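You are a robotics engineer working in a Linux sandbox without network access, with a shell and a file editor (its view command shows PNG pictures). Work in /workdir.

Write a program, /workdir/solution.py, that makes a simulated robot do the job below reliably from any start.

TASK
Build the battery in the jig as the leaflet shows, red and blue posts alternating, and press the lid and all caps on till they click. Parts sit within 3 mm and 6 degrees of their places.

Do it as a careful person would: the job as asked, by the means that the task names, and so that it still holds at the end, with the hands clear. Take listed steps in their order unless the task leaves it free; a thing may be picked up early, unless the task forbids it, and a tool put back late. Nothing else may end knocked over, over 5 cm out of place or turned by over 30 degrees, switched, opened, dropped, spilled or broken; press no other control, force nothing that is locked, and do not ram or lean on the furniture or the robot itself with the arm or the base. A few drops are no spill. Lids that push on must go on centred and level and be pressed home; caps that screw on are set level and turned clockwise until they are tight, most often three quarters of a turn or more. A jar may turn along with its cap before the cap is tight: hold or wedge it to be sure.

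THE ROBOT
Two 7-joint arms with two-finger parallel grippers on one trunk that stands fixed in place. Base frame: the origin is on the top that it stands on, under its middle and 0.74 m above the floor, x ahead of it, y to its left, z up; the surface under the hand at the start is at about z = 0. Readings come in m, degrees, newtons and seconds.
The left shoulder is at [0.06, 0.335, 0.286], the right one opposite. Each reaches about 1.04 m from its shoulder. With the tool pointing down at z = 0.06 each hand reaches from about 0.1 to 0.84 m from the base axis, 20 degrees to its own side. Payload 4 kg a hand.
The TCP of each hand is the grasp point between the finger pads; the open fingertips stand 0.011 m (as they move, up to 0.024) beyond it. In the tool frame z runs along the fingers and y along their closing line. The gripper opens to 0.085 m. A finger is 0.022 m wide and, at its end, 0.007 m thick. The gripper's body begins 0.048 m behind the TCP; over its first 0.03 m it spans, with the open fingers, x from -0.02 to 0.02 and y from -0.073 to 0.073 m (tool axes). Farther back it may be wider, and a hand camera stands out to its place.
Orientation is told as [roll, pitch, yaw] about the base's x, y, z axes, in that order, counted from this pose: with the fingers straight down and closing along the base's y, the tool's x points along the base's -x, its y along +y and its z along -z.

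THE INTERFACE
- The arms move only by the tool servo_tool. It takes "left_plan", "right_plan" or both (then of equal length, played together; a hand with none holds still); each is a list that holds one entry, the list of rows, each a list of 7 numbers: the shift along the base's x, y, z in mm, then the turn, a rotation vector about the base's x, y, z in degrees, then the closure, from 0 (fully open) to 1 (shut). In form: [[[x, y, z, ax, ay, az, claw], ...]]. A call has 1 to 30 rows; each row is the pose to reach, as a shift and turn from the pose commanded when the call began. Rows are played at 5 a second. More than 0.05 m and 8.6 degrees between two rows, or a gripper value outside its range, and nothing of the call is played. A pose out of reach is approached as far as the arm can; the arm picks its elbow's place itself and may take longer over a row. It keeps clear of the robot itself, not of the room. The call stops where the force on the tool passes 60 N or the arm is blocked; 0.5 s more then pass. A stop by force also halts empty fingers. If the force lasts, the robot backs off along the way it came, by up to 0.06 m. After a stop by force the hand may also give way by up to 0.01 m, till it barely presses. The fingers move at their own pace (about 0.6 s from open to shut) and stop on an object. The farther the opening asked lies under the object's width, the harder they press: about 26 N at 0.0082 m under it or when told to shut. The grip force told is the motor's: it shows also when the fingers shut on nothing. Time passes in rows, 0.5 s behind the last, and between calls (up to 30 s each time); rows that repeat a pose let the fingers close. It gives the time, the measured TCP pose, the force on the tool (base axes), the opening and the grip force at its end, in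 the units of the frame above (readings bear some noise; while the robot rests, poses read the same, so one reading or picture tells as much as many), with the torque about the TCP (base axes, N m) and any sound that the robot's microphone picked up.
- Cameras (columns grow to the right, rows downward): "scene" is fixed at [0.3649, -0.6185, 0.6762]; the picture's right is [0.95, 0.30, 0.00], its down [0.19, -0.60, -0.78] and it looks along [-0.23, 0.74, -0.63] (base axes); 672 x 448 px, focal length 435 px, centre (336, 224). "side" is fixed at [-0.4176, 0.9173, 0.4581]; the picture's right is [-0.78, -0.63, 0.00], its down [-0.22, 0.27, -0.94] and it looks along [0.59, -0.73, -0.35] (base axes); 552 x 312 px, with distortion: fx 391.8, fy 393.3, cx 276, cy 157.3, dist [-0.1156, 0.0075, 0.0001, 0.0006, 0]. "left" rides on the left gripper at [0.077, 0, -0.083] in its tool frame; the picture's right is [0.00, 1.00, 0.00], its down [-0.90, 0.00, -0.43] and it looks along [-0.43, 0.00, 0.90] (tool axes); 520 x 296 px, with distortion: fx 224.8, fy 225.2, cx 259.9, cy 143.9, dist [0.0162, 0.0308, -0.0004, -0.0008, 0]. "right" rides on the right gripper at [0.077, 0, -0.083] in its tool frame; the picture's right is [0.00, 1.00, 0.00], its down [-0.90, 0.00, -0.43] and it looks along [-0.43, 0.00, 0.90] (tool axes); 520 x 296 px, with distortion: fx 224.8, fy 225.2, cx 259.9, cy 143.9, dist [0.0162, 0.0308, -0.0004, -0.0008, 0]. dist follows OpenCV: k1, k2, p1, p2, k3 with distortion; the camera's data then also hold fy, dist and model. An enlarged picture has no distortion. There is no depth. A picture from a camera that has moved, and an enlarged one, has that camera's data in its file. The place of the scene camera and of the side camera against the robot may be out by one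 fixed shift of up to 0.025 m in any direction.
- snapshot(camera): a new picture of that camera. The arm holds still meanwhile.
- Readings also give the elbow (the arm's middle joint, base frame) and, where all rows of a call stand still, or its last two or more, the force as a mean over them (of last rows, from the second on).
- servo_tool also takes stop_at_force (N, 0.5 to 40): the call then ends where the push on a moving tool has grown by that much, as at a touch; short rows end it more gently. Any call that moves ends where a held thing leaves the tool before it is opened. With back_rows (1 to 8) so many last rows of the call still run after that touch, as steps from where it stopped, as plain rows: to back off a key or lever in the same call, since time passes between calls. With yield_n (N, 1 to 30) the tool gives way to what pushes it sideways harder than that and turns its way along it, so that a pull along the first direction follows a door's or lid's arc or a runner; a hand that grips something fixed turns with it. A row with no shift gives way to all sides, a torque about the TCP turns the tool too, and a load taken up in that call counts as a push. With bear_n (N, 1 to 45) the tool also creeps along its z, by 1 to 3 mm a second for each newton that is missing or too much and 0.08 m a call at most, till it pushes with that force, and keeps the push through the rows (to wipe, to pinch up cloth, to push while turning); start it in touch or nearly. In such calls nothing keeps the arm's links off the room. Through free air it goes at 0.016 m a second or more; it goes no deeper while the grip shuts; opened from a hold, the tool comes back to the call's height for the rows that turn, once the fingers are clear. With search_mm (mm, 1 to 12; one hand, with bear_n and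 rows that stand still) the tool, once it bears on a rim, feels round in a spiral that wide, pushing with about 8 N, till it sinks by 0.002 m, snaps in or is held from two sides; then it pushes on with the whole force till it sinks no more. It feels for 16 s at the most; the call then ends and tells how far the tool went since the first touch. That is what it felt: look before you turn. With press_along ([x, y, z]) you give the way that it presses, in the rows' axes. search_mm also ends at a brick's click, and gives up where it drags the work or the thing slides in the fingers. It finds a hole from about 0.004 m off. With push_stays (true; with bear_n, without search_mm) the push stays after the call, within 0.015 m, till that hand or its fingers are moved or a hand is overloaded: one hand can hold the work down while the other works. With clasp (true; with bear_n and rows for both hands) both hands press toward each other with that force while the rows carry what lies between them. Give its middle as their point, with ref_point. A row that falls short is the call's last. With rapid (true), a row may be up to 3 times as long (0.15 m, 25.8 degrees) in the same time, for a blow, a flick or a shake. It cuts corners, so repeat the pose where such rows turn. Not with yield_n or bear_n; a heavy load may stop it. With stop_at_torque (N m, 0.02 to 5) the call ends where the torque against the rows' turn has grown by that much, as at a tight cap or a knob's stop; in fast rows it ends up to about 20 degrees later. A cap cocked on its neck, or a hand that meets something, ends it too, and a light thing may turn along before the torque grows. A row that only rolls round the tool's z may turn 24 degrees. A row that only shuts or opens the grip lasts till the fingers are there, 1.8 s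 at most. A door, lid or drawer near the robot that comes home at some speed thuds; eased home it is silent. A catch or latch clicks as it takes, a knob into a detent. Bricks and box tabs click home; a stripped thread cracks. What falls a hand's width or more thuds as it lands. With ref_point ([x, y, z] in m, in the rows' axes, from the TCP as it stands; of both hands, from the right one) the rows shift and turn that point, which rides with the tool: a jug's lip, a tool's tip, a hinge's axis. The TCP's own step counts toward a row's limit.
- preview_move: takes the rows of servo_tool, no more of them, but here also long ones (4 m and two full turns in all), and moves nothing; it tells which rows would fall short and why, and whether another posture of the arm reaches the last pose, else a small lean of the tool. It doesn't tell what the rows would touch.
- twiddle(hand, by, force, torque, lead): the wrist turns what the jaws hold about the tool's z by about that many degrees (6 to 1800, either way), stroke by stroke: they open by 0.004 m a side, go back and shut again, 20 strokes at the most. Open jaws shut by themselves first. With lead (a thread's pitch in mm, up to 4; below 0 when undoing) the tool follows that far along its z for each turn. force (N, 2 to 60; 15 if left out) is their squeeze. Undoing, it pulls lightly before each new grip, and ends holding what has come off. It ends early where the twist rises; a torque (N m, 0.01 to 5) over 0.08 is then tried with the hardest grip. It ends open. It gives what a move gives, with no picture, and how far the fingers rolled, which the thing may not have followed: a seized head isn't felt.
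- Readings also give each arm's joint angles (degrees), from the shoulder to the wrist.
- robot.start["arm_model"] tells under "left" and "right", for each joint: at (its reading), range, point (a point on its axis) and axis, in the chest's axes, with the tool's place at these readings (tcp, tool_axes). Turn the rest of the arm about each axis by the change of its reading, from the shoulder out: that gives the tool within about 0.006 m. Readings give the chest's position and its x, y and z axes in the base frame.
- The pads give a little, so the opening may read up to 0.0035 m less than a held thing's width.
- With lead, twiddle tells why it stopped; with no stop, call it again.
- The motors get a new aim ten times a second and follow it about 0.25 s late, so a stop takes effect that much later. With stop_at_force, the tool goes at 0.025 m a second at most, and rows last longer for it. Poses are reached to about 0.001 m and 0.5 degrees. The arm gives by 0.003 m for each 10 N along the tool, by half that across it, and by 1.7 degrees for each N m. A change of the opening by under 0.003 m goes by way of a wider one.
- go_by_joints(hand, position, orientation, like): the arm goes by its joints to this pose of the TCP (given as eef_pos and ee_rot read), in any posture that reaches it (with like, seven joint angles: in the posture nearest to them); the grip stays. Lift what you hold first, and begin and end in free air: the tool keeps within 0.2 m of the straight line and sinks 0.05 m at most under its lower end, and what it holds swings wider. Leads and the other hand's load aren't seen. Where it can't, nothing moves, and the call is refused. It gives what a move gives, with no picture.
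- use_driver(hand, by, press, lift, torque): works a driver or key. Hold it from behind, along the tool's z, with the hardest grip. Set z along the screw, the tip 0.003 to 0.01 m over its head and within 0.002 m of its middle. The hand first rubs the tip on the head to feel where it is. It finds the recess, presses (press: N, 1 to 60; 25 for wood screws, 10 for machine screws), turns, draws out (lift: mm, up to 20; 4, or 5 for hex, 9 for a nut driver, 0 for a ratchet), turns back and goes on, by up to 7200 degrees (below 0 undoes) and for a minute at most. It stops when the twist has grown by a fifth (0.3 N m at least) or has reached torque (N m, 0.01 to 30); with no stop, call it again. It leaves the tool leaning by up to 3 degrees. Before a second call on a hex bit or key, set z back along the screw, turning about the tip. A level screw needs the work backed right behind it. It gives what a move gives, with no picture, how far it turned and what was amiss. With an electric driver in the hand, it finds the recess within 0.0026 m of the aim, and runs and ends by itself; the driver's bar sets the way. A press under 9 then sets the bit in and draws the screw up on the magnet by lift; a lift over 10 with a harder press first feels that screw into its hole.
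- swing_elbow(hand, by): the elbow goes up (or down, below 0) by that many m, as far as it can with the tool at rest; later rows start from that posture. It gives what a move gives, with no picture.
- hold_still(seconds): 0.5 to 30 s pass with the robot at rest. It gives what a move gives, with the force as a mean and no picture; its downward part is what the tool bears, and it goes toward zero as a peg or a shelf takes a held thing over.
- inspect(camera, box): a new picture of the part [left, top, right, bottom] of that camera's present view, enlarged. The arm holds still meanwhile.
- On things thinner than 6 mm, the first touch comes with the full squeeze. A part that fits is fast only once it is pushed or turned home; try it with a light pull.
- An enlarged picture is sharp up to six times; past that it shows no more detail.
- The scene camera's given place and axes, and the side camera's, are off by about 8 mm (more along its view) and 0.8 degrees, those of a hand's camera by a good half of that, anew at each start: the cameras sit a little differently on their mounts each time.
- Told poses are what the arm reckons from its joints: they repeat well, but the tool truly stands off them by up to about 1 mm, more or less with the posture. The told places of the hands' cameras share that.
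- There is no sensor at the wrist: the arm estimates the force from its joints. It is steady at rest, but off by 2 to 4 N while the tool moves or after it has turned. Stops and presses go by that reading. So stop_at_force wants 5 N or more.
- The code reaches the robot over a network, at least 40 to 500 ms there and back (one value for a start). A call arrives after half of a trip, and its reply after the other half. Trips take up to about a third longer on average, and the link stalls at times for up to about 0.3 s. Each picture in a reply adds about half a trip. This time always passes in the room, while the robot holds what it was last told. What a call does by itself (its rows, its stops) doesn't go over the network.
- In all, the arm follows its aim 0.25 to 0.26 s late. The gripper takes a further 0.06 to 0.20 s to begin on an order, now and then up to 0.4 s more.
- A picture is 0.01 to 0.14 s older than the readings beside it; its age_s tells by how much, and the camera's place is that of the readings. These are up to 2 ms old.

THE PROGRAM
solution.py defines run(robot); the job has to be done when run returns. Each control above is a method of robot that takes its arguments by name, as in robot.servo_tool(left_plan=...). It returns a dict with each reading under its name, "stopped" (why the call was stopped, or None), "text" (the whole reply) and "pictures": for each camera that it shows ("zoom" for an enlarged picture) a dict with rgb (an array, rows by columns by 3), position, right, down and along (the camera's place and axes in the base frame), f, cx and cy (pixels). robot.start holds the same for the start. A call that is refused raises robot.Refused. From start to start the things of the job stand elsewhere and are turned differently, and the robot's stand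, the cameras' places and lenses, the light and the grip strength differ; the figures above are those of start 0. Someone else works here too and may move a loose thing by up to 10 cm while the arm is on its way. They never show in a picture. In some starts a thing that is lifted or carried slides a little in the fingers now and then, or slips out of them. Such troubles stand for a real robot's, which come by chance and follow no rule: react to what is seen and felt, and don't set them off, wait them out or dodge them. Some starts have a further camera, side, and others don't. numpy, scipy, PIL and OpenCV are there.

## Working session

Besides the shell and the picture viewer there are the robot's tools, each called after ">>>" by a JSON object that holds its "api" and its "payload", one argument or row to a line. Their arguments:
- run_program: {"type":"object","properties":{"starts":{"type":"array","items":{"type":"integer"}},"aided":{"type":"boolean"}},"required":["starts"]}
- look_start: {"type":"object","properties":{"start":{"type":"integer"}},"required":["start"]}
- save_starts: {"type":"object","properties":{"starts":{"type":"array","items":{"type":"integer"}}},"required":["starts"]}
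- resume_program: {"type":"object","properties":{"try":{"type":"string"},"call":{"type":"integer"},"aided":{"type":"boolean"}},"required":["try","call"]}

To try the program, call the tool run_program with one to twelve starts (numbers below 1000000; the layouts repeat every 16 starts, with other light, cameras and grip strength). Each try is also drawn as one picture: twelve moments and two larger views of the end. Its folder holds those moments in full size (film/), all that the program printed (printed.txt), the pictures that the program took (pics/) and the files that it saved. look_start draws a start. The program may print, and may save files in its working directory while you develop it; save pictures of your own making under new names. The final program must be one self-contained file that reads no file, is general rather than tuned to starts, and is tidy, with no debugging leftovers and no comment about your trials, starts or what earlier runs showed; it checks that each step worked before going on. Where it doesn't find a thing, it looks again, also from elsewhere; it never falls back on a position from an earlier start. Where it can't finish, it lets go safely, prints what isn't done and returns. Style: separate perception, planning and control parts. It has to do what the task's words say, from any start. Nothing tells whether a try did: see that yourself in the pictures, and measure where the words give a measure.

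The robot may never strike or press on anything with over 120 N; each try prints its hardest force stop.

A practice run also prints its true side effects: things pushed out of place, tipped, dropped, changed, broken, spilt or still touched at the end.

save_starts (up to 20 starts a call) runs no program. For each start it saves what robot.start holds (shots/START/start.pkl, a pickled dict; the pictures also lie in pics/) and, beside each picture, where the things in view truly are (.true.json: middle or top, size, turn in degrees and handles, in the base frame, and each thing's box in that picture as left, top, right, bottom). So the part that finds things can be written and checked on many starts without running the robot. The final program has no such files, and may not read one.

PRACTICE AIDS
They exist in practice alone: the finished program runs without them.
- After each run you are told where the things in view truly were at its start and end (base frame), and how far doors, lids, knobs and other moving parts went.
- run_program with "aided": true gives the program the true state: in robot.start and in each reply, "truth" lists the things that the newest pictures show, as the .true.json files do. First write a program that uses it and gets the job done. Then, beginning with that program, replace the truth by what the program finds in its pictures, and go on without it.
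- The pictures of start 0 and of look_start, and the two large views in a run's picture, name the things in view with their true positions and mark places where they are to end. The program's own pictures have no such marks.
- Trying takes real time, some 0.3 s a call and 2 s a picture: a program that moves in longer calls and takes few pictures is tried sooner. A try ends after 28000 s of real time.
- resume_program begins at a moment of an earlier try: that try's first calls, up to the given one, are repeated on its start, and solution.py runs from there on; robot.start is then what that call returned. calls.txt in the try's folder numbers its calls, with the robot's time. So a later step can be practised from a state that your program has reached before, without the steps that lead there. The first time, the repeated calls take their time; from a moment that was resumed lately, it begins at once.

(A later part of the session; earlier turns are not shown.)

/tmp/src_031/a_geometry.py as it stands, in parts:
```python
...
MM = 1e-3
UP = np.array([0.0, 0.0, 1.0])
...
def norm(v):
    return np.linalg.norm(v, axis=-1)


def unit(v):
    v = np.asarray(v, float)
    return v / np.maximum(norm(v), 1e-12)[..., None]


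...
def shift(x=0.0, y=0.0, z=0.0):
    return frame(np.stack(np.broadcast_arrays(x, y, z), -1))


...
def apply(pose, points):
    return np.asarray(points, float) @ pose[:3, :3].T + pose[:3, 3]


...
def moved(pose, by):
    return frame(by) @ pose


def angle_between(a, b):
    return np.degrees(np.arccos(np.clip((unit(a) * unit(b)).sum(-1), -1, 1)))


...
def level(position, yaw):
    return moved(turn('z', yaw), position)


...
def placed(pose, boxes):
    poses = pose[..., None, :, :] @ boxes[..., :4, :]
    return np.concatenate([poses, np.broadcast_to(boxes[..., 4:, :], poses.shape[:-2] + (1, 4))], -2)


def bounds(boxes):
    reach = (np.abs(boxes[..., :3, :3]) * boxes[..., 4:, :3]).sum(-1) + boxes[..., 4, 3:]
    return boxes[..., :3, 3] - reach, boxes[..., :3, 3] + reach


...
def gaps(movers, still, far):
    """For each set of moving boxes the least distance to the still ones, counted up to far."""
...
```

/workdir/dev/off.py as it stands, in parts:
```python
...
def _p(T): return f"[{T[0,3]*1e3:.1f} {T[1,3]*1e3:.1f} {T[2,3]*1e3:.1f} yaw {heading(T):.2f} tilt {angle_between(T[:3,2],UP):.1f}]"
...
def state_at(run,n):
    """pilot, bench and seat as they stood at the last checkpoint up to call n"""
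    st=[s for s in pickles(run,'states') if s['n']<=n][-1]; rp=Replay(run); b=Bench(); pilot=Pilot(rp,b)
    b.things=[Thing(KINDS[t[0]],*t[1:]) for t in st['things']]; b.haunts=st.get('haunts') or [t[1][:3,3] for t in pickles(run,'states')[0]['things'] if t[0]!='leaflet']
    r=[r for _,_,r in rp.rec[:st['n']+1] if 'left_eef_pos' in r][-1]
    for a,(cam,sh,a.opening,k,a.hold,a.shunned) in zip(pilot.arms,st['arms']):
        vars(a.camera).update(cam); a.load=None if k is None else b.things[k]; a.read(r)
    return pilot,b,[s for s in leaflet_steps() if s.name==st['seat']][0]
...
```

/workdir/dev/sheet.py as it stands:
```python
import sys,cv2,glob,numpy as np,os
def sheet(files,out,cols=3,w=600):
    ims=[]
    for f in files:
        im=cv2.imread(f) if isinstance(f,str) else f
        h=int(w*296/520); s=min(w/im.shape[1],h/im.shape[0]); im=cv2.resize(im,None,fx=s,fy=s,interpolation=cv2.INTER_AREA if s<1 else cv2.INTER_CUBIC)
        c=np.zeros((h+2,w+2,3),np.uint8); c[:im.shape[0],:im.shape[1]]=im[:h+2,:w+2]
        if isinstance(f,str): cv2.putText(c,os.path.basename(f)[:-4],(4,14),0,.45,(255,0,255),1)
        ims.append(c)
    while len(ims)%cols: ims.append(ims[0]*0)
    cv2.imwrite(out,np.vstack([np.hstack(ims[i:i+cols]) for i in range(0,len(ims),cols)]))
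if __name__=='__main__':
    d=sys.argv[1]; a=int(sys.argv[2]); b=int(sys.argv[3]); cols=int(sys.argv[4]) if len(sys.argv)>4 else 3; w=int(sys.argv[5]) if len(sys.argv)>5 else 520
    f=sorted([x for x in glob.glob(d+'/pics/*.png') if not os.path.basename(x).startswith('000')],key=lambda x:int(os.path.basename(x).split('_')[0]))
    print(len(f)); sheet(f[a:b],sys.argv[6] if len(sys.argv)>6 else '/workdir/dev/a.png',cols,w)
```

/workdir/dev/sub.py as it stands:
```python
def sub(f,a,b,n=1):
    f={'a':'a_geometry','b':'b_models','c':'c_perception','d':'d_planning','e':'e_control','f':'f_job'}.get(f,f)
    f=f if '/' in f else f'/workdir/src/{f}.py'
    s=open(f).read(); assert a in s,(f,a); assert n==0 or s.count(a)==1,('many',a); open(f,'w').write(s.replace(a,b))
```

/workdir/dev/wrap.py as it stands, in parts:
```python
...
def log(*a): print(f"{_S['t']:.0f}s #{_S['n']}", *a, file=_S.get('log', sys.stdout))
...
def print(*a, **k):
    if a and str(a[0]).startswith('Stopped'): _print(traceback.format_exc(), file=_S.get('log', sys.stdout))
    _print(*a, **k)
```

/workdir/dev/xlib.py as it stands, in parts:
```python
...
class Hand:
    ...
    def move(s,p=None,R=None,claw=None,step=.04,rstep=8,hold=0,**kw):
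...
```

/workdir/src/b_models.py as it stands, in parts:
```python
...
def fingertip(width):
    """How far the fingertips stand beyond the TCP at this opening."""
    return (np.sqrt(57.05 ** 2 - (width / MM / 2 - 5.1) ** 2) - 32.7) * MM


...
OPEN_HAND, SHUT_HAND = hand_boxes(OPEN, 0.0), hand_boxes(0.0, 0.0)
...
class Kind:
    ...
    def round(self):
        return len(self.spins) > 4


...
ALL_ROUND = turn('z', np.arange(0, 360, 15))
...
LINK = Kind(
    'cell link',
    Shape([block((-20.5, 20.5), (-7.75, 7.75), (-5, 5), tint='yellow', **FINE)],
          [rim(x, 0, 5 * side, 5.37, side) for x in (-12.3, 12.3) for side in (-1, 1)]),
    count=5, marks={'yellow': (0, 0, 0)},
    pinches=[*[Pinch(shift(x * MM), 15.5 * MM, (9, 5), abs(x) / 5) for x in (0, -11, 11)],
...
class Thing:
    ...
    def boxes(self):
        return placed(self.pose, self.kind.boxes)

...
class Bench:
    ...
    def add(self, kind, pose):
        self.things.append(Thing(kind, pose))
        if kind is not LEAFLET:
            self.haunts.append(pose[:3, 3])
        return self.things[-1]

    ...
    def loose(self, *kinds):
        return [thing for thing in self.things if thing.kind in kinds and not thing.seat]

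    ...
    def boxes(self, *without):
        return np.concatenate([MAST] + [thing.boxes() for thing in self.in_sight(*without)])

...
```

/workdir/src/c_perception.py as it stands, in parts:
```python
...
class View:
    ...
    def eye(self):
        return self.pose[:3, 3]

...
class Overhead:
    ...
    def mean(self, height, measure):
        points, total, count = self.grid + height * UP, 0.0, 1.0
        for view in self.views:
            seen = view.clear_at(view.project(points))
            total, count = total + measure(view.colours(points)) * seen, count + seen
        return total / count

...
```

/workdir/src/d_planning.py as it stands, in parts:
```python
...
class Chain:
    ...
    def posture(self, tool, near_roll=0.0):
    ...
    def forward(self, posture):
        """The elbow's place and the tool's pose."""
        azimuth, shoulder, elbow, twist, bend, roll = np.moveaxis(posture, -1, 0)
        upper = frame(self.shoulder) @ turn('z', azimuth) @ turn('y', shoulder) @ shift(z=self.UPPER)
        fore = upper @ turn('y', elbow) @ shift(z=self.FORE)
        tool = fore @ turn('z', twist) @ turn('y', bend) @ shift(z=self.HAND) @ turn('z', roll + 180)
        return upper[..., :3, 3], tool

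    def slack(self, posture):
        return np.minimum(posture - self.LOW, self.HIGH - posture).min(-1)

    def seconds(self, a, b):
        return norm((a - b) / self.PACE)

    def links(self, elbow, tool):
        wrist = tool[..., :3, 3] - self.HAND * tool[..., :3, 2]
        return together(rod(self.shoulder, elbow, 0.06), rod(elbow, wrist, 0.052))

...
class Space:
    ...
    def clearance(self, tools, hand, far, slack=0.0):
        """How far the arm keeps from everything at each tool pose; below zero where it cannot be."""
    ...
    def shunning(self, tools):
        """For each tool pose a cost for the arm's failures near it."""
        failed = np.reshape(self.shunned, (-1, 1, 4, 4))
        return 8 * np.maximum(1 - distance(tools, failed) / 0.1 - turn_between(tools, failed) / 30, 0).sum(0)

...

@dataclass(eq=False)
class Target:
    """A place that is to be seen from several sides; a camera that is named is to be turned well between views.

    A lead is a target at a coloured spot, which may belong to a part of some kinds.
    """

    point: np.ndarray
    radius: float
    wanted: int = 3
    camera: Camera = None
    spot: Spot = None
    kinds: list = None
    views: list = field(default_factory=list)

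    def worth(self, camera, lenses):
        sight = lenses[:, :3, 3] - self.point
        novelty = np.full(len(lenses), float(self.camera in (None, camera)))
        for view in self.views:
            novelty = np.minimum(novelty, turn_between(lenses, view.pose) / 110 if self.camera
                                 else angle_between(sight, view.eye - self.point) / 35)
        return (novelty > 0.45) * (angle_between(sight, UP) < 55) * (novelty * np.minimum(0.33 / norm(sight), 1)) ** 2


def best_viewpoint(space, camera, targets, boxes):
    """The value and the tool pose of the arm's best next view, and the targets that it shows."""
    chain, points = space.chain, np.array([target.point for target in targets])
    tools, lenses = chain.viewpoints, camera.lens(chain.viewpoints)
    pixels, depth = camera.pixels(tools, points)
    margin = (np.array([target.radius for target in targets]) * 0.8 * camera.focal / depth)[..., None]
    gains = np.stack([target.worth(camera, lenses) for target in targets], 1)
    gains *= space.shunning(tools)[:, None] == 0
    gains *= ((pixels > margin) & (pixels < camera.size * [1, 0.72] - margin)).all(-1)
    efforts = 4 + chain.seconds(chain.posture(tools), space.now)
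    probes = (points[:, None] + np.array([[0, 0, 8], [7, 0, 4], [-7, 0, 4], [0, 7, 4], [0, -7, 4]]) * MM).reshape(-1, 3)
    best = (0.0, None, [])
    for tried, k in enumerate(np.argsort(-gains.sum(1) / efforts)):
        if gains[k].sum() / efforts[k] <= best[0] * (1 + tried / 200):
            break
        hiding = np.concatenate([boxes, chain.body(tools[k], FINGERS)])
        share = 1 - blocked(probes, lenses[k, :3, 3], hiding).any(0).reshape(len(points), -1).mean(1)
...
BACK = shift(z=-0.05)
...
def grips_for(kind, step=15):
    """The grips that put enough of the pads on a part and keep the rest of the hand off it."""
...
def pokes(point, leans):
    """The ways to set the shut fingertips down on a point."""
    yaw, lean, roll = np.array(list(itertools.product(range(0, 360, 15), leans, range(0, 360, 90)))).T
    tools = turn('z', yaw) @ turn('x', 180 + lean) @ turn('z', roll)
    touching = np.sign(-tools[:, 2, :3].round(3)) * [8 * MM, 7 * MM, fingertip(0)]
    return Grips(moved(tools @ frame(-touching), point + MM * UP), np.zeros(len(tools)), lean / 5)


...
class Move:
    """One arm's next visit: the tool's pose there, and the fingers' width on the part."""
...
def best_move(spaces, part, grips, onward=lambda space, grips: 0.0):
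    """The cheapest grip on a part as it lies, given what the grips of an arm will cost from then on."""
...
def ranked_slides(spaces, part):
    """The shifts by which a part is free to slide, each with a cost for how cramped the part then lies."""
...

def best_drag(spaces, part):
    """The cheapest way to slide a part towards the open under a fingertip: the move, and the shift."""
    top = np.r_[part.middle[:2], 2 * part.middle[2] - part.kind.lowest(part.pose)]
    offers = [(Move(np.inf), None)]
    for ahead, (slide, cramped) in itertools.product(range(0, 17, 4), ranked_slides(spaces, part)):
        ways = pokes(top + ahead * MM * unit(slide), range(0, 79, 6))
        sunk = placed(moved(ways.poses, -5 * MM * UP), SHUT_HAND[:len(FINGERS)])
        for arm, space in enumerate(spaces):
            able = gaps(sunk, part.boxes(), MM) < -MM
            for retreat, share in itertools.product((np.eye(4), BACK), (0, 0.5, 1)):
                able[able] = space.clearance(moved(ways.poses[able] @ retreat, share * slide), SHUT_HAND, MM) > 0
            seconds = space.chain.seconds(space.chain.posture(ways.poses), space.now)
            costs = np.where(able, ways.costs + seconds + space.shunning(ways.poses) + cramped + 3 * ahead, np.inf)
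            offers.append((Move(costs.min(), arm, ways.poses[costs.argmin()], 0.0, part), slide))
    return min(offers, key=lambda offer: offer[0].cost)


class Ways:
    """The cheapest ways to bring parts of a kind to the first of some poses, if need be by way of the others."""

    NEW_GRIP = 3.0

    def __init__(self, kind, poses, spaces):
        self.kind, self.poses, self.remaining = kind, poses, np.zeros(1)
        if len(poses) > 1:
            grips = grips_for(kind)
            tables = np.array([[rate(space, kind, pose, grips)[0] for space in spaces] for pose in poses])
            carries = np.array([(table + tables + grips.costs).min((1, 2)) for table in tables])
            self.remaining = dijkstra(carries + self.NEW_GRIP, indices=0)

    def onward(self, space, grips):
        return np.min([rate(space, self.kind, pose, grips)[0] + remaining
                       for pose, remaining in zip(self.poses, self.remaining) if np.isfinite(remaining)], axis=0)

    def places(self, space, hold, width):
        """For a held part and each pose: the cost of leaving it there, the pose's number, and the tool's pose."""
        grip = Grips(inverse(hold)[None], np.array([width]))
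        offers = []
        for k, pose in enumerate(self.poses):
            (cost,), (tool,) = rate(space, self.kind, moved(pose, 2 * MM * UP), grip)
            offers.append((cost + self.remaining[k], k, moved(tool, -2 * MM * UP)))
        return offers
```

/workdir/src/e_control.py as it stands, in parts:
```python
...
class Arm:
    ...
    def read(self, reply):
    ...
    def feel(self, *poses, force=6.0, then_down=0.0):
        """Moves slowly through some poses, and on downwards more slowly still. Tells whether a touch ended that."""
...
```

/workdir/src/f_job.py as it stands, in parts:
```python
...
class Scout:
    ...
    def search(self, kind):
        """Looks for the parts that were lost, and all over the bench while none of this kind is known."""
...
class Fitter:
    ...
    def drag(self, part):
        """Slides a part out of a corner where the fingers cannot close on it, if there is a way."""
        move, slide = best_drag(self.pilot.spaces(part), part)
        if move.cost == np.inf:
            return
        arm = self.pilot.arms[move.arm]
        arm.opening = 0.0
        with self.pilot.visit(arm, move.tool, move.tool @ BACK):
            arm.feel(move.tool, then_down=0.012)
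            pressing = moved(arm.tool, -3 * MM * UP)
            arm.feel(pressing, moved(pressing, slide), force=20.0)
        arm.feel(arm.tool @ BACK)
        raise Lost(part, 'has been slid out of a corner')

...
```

```bash
cd /workdir && python3 - <<'E'
exec(open('dev/sub.py').read())
s=open('src/d_planning.py').read()
a=s.index('def best_drag('); z=s.index('class Ways:')
new='''def top_points(part):
    """The middle of a part's top, and points towards the corners of it."""
    corners = apply(part.pose, part.kind.shape.vertices)
    corners = corners[corners[:, 2] > corners[:, 2].max() - 2 * MM]
    corners = corners[np.unique((corners @ ALL_ROUND[::3, :3, 0].T).argmax(0))]
    middle = corners.mean(0)
    return [middle] + [middle + share * (corner - middle) for share in (0.4, 0.8) for corner in corners]


def best_drag(spaces, part):
    """The cheapest way to slide a part towards the open under a fingertip: the move, and the shift."""
    points, slides, offers = top_points(part), list(ranked_slides(spaces, part)), [(Move(np.inf), None)]
    for point, (arm, space) in itertools.product(points, enumerate(spaces)):
        ways, offset = pokes(point, range(0, 79, 6)), (point - points[0]) / MM
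        free = space.clearance(ways.poses, SHUT_HAND, MM) > 0
        efforts = (ways.costs + space.chain.seconds(space.chain.posture(ways.poses), space.now)
                   + space.shunning(ways.poses))
        for slide, cramped in slides:
            costs = efforts + cramped + norm(offset) - 0.5 * offset @ unit(slide)
            able = free & (costs < offers[-1][0].cost)
            for retreat, share in itertools.product((np.eye(4), BACK), (0, 0.5, 1)):
                able[able] = space.clearance(moved(ways.poses[able] @ retreat, share * slide), SHUT_HAND, MM) > 0
            if able.any():
                offers.append((Move(costs[able].min(), arm, ways.poses[able][costs[able].argmin()], 0.0, part), slide))
    return offers[-1]


'''
open('src/d_planning.py','w').write(s[:a]+new+s[z:])
E
cat > dev/t43.py <<'E'
from off import *
from off import _p
def show(pilot,part):
    spaces=pilot.spaces(part); t=time.time()
    m,s=best_drag(spaces,part)
    print(part.kind.name,_p(part.pose),'cost',round(m.cost,1),'arm',m.arm,None if s is None else (s.round(3),'lean',round(angle_between(m.tool[:3,2],-UP)),(apply(m.tool,[0,0,fingertip(0)])-part.middle).round(4)),round(time.time()-t,1),'s')
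pilot,b,seat=state_at('035_start91',404)
part=b.loose(LINK)
part=part[0] if part else b.add(LINK,level(np.array([68.6,282.7,5])*MM,179))
show(pilot,part)
import re
for run in sorted(glob.glob('/workdir/runs/03[25]_*')):
    L=open(run+'/log.txt').read().split('\n')
    for i,l in enumerate(L):
        if 'slid out' in l:
            n=int(re.search(r'#(\d+)',l)[1]); pilot,b,seat=state_at(os.path.basename(run),n-1); print(run[-11:],n,end=' ')
            show(pilot,b.loose(seat.kind)[0])
E
python3 dev/t43.py
```

```text
cell link [68.6 282.7 5.0 yaw 179.00 tilt 0.0] cost inf arm None None 3.6 s
032_start85 400 vent cap [71.0 -18.0 11.0 yaw -102.96 tilt 0.0] cost 7.5 arm 1 (array([0.028, 0.028, 0.   ]), 'lean', 54, array([ 0.0003, -0.0016,  0.0172])) 10.2 s
032_start85 416 Traceback (most recent call last):
  File "/workdir/dev/t43.py", line 17, in <module>
    show(pilot,b.loose(seat.kind)[0])
               ~~~~~~~~~~~~~~~~~~^^^
IndexError: list index out of range
```

```bash
cd /workdir && cat > dev/t42.py <<'E'
from off import *
from off import _p
pilot,b,seat=state_at('035_start91',404)
part=b.loose(LINK)
part=part[0] if part else b.add(LINK,level(np.array([68.6,282.7,5])*MM,179))
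spaces=pilot.spaces(part)
for P in top_points(part)[5:]:
  if P[1]>.283: continue
  print(P); T=pokes(P,range(0,79,6)).poses
  for sp in spaces:
    ok=(sp.chain.slack(sp.chain.posture(T))>0); t=T[ok]; H=placed(t,SHUT_HAND)
    L=sp.chain.links(sp.chain.forward(sp.chain.posture(t))[0],t)
    cols=dict(floor=bounds(H)[0][...,2].min(1),**{f'col{i}':gaps(H,spaces[0].chain.column[[i]],9*MM) for i in range(4)},all=gaps(H,sp.obstacles,9*MM),guard=gaps(H,sp.chain.guard,9*MM),links=gaps(L,sp.obstacles,9*MM))
    M=np.array(list(cols.values())).T
    for k in np.argsort(-M.min(1))[:3]: print((M[k]*1e3).round(1), round(angle_between(t[k,:3,2],-UP)), t[k,:3,2].round(2), t[k,:3,0].round(2), 'back', sp.clearance(t[[k]]@BACK,SHUT_HAND,9*MM), sp.chain.posture(t[k]@BACK).round())
print(list(cols))
E
python3 dev/t42.py
```

```text
[0.0849 0.2762 0.01  ]
[ 7.8  3.   2.   9.   9.  -0.7 -4.6  9. ] 60 [ 0.    0.87 -0.5 ] [-0.    0.5   0.87] back [-0.0007] [ -86.   56.  118.    4.   66. -180.]
[ 8.   1.4  1.1  9.   9.  -0.7 -5.4  9. ] 54 [ 0.    0.81 -0.59] [-0.    0.59  0.81] back [-0.0007] [ -86.   50.  123.    4.   61. -179.]
[ 1.3  2.7  1.6  9.   9.   9.  -5.4  9. ] 54 [ 0.    0.81 -0.59] [-1. -0. -0.] back [0.009] [-86.  50. 123.   4.  61.  91.]
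[ 8.4 -2.2 -5.7  9.   2.2 -5.7  9.   6.7] 42 [ 0.33  0.58 -0.74] [-0.37 -0.64 -0.67] back [-0.0175] [ 104.   43.  116. -110.   30.  -31.]
[ 9.2 -3.5 -9.   9.   6.6 -9.8  9.   9. ] 24 [-0.11  0.39 -0.91] [ 0.24 -0.88 -0.41] back [0.009] [ 82.  40. 101.  29.  19. 131.]
[  8.6  -3.2 -10.4   9.   -3.3 -10.4   9.    9. ] 36 [ 0.29  0.51 -0.81] [-0.4  -0.7  -0.59] back [0.009] [101.  41. 111. -91.  23. -53.]
[0.0521 0.2768 0.01  ]
[-3.9  1.1 -0.4  9.   6.  -7.6 -7.1  2. ] 72 [-0.25  0.92 -0.31] [-0.08  0.3   0.95] back [-0.0099] [-78.  67. 108.  -3.  77. 180.]
[ 1.3  0.1 -0.8  9.   5.1  0.1 -7.7  7.1] 54 [ 0.    0.81 -0.59] [1. 0. 0.] back [0.009] [-91.  50. 123.  -1.  60. -90.]
[ 1.3  0.1 -0.8  9.   5.1  9.  -7.7  7.1] 54 [ 0.    0.81 -0.59] [-1. -0. -0.] back [0.009] [-91.  50. 123.  -1.  60.  90.]
[ 8.4 -6.8 -7.1  9.  -2.4 -7.1  9.   9. ] 42 [-0.33  0.58 -0.74] [ 0.37 -0.64 -0.67] back [-0.0037] [ 73.  43. 115. 106.  31.  33.]
[ 8.6 -7.8 -5.7  9.  -3.9 -7.8  9.   9. ] 36 [ 0.29  0.51 -0.81] [-0.4  -0.7  -0.59] back [-0.0084] [106.  42. 109. -85.  25. -56.]
[ 8.6 -8.3 -7.9  9.  -3.4 -8.3  9.   9. ] 36 [-0.29  0.51 -0.81] [ 0.4  -0.7  -0.59] back [0.0048] [ 76.  41. 110.  88.  24.  55.]
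['floor', 'col0', 'col1', 'col2', 'col3', 'all', 'guard', 'links']
```

```bash
cd /workdir && python3 - <<'E'
exec(open('dev/sub.py').read())
s=open('src/d_planning.py').read()
a=s.index('def top_points('); z=s.index('class Ways:')
new='''@dataclass
class Drag:
    """A way to slide a part: the fingertips come down till they touch, go on by the dip and then along the slide."""

    move: Move
    dip: float = None
    slide: np.ndarray = None


def footholds(part, slide):
    """Points on top of a part and on the bench behind it from which to slide it, each with its dip and its cost."""
    ahead, corners = unit(slide), apply(part.pose, part.kind.shape.vertices) - part.middle
    top = part.middle + corners[:, 2].max() * UP
    behind = part.middle + corners[:, 2].min() * UP + ((corners @ ahead).min() - 0.014) * ahead
    return ([(top + k * MM * ahead, 3 * MM, 3 * k) for k in (0, 4, 8)]
            + [(behind + k * MM * np.cross(UP, ahead), -2 * MM, 6 + abs(k)) for k in range(-18, 19, 6)])


def best_drag(spaces, part):
    """The cheapest way to slide a part towards the open with the shut fingertips."""
    best = Drag(Move(np.inf))
    for (slide, cramped), (arm, space) in itertools.product(ranked_slides(spaces, part), enumerate(spaces)):
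        for point, dip, awkward in footholds(part, slide):
            ways = pokes(point, range(0, 79, 6))
            seconds = space.chain.seconds(space.chain.posture(ways.poses), space.now)
            costs = ways.costs + seconds + space.shunning(ways.poses) + cramped + awkward
            able = costs < best.move.cost
            for retreat, share in itertools.product((np.eye(4), BACK), (0, 0.5, 1)):
                able[able] = space.clearance(moved(ways.poses[able] @ retreat, share * slide), SHUT_HAND, MM) > 0
            if dip < 0:
                start, midway = (gaps(placed(moved(ways.poses[able], share * slide), SHUT_HAND), part.boxes(), 2 * MM)
                                 for share in (0, 0.5))
                able[able] = (start > MM) & (midway < -5 * MM)
            if able.any():
                k = np.where(able, costs, np.inf).argmin()
                best = Drag(Move(costs[k], arm, ways.poses[k], 0.0, part), dip, slide)
    return best


'''
open('src/d_planning.py','w').write(s[:a]+new+s[z:])
sub('f',"""        move, slide = best_drag(self.pilot.spaces(part), part)
        if move.cost == np.inf:
            return
""","""        drag = best_drag(self.pilot.spaces(part), part)
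        if (move := drag.move).cost == np.inf:
            return
""")
sub('f',"""            pressing = moved(arm.tool, -3 * MM * UP)
            arm.feel(pressing, moved(pressing, slide), force=20.0)
        arm.feel(arm.tool @ BACK)
""","""            dipped = moved(arm.tool, -drag.dip * UP)
            arm.feel(dipped, moved(dipped, drag.slide), force=20.0)
        arm.shunned.append(move.tool)
        arm.feel(arm.tool @ BACK)
""")
E
cat > dev/t43.py <<'E'
from off import *
from off import _p
def show(pilot,part):
    spaces=pilot.spaces(part); t=time.time()
    d=best_drag(spaces,part); m,s=d.move,d.slide
    print(part.kind.name,_p(part.pose),'cost',round(m.cost,1),'arm',m.arm,'dip',d.dip,None if s is None else (s.round(3),'lean',round(angle_between(m.tool[:3,2],-UP)),m.tool[:3,2].round(2),(apply(m.tool,[0,0,fingertip(0)])-part.middle).round(4)),round(time.time()-t,1),'s')
    return d
pilot,b,seat=state_at('035_start91',404)
part=b.loose(LINK)
part=part[0] if part else b.add(LINK,level(np.array([68.6,282.7,5])*MM,179))
for _ in range(3):
    d=show(pilot,part)
    if d.slide is None: break
    part.pose=moved(part.pose,.9*d.slide); c=best_move(pilot.spaces(part),part,grips_for(LINK,5)).cost; print('grip',c)
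    if c<np.inf: break
pilot,b,seat=state_at('032_start85',399); show(pilot,b.loose(seat.kind)[0])
E
python3 dev/t43.py
```

```text
cell link [68.6 282.7 5.0 yaw 179.00 tilt 0.0] cost inf arm None dip None None 15.7 s
vent cap [71.0 -18.0 11.0 yaw -102.96 tilt 0.0] cost 7.6 arm 1 dip 0.003 (array([0.035, 0.02 , 0.   ]), 'lean', 60, array([-0.43, -0.75, -0.5 ]), array([-0.002 , -0.0035,  0.0189])) 13.7 s
```

```bash
cd /workdir && cat > dev/t42.py <<'E'
from off import *
from off import _p
pilot,b,seat=state_at('035_start91',404)
part=b.loose(LINK)
part=part[0] if part else b.add(LINK,level(np.array([68.6,282.7,5])*MM,179))
spaces=pilot.spaces(part); out=[]
for slide,_ in ranked_slides(spaces,part):
  if abs(slide[1])>.025: continue
  for P,dip,c in footholds(part,slide)[3:]:
    T=pokes(P,range(0,79,6)).poses
    for ai,sp in enumerate(spaces):
      t=T[sp.chain.slack(sp.chain.posture(T))>0]
      st,mid=(gaps(placed(moved(t,s*slide),SHUT_HAND),part.boxes(),2*MM) for s in (0,.5)); ok=(st>0)&(mid<-2*MM); t=t[ok]; mid=mid[ok]
      if not len(t): continue
      M=np.array([sp.clearance(moved(t@r,s*slide),SHUT_HAND,3*MM) for r in (np.eye(4),BACK) for s in (0,.5,1)]).T
      k=M.min(1).argmax(); out.append((M[k].min(),ai,slide.round(3),(P-part.middle).round(3),(M[k]*1e3).round(1),round(mid[k]*1e3,1),t[k,:3,2].round(2),t[k,:3,0].round(2)))
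for o in sorted(out,key=lambda o:-o[0])[:8]: print(*o[1:])
E
python3 dev/t42.py
```

```text
0 [0.04 0.   0.  ] [-0.035 -0.018 -0.005] [-0.3 -0.3 -0.3  3.   3.   2.6] -2.8 [ 0.72  0.19 -0.67] [ 0.26 -0.97  0.  ]
0 [0.04 0.   0.  ] [-0.035 -0.012 -0.005] [-0.3 -0.3 -0.3  3.   3.   1.9] -3.4 [ 0.    0.74 -0.67] [1. 0. 0.]
0 [0.04 0.   0.  ] [-0.035 -0.006 -0.005] [-0.3 -0.3 -0.3  3.   3.   0.3] -10.0 [ 0.64  0.37 -0.67] [ 0.5  -0.87  0.  ]
0 [0.04 0.   0.  ] [-0.035  0.012 -0.005] [-0.3 -0.3 -0.3  3.   3.   0.5] -10.3 [ 0.    0.74 -0.67] [1. 0. 0.]
0 [-0.04  0.    0.  ] [ 0.035  0.012 -0.005] [-0.3 -0.3 -0.3  0.5  0.5  3. ] -10.3 [ 0.    0.74 -0.67] [1. 0. 0.]
0 [-0.04  0.    0.  ] [ 0.035 -0.012 -0.005] [-0.3 -0.3 -0.3  1.9  1.9  3. ] -3.7 [ 0.    0.74 -0.67] [1. 0. 0.]
0 [ 0.035 -0.02   0.   ] [-0.04   0.002 -0.005] [-0.3 -0.3 -0.3  0.9  3.   3. ] -5.1 [ 0.    0.74 -0.67] [1. 0. 0.]
0 [ 0.035 -0.02   0.   ] [-0.037  0.007 -0.005] [-0.3 -0.3 -0.3  3.   3.   3. ] -10.0 [ 0.    0.74 -0.67] [1. 0. 0.]
```

```bash
cd /workdir && python3 - <<'E'
exec(open('dev/sub.py').read())
sub('d',"behind = part.middle + corners[:, 2].min() * UP + ","behind = part.middle + (corners[:, 2].min() + 1.5 * MM) * UP + ")
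E
python3 dev/t43.py
```

```text
cell link [68.6 282.7 5.0 yaw 179.00 tilt 0.0] cost inf arm None dip None None 13.0 s
vent cap [71.0 -18.0 11.0 yaw -102.96 tilt 0.0] cost 7.6 arm 1 dip 0.003 (array([0.035, 0.02 , 0.   ]), 'lean', 60, array([-0.43, -0.75, -0.5 ]), array([-0.002 , -0.0035,  0.0189])) 11.4 s
```

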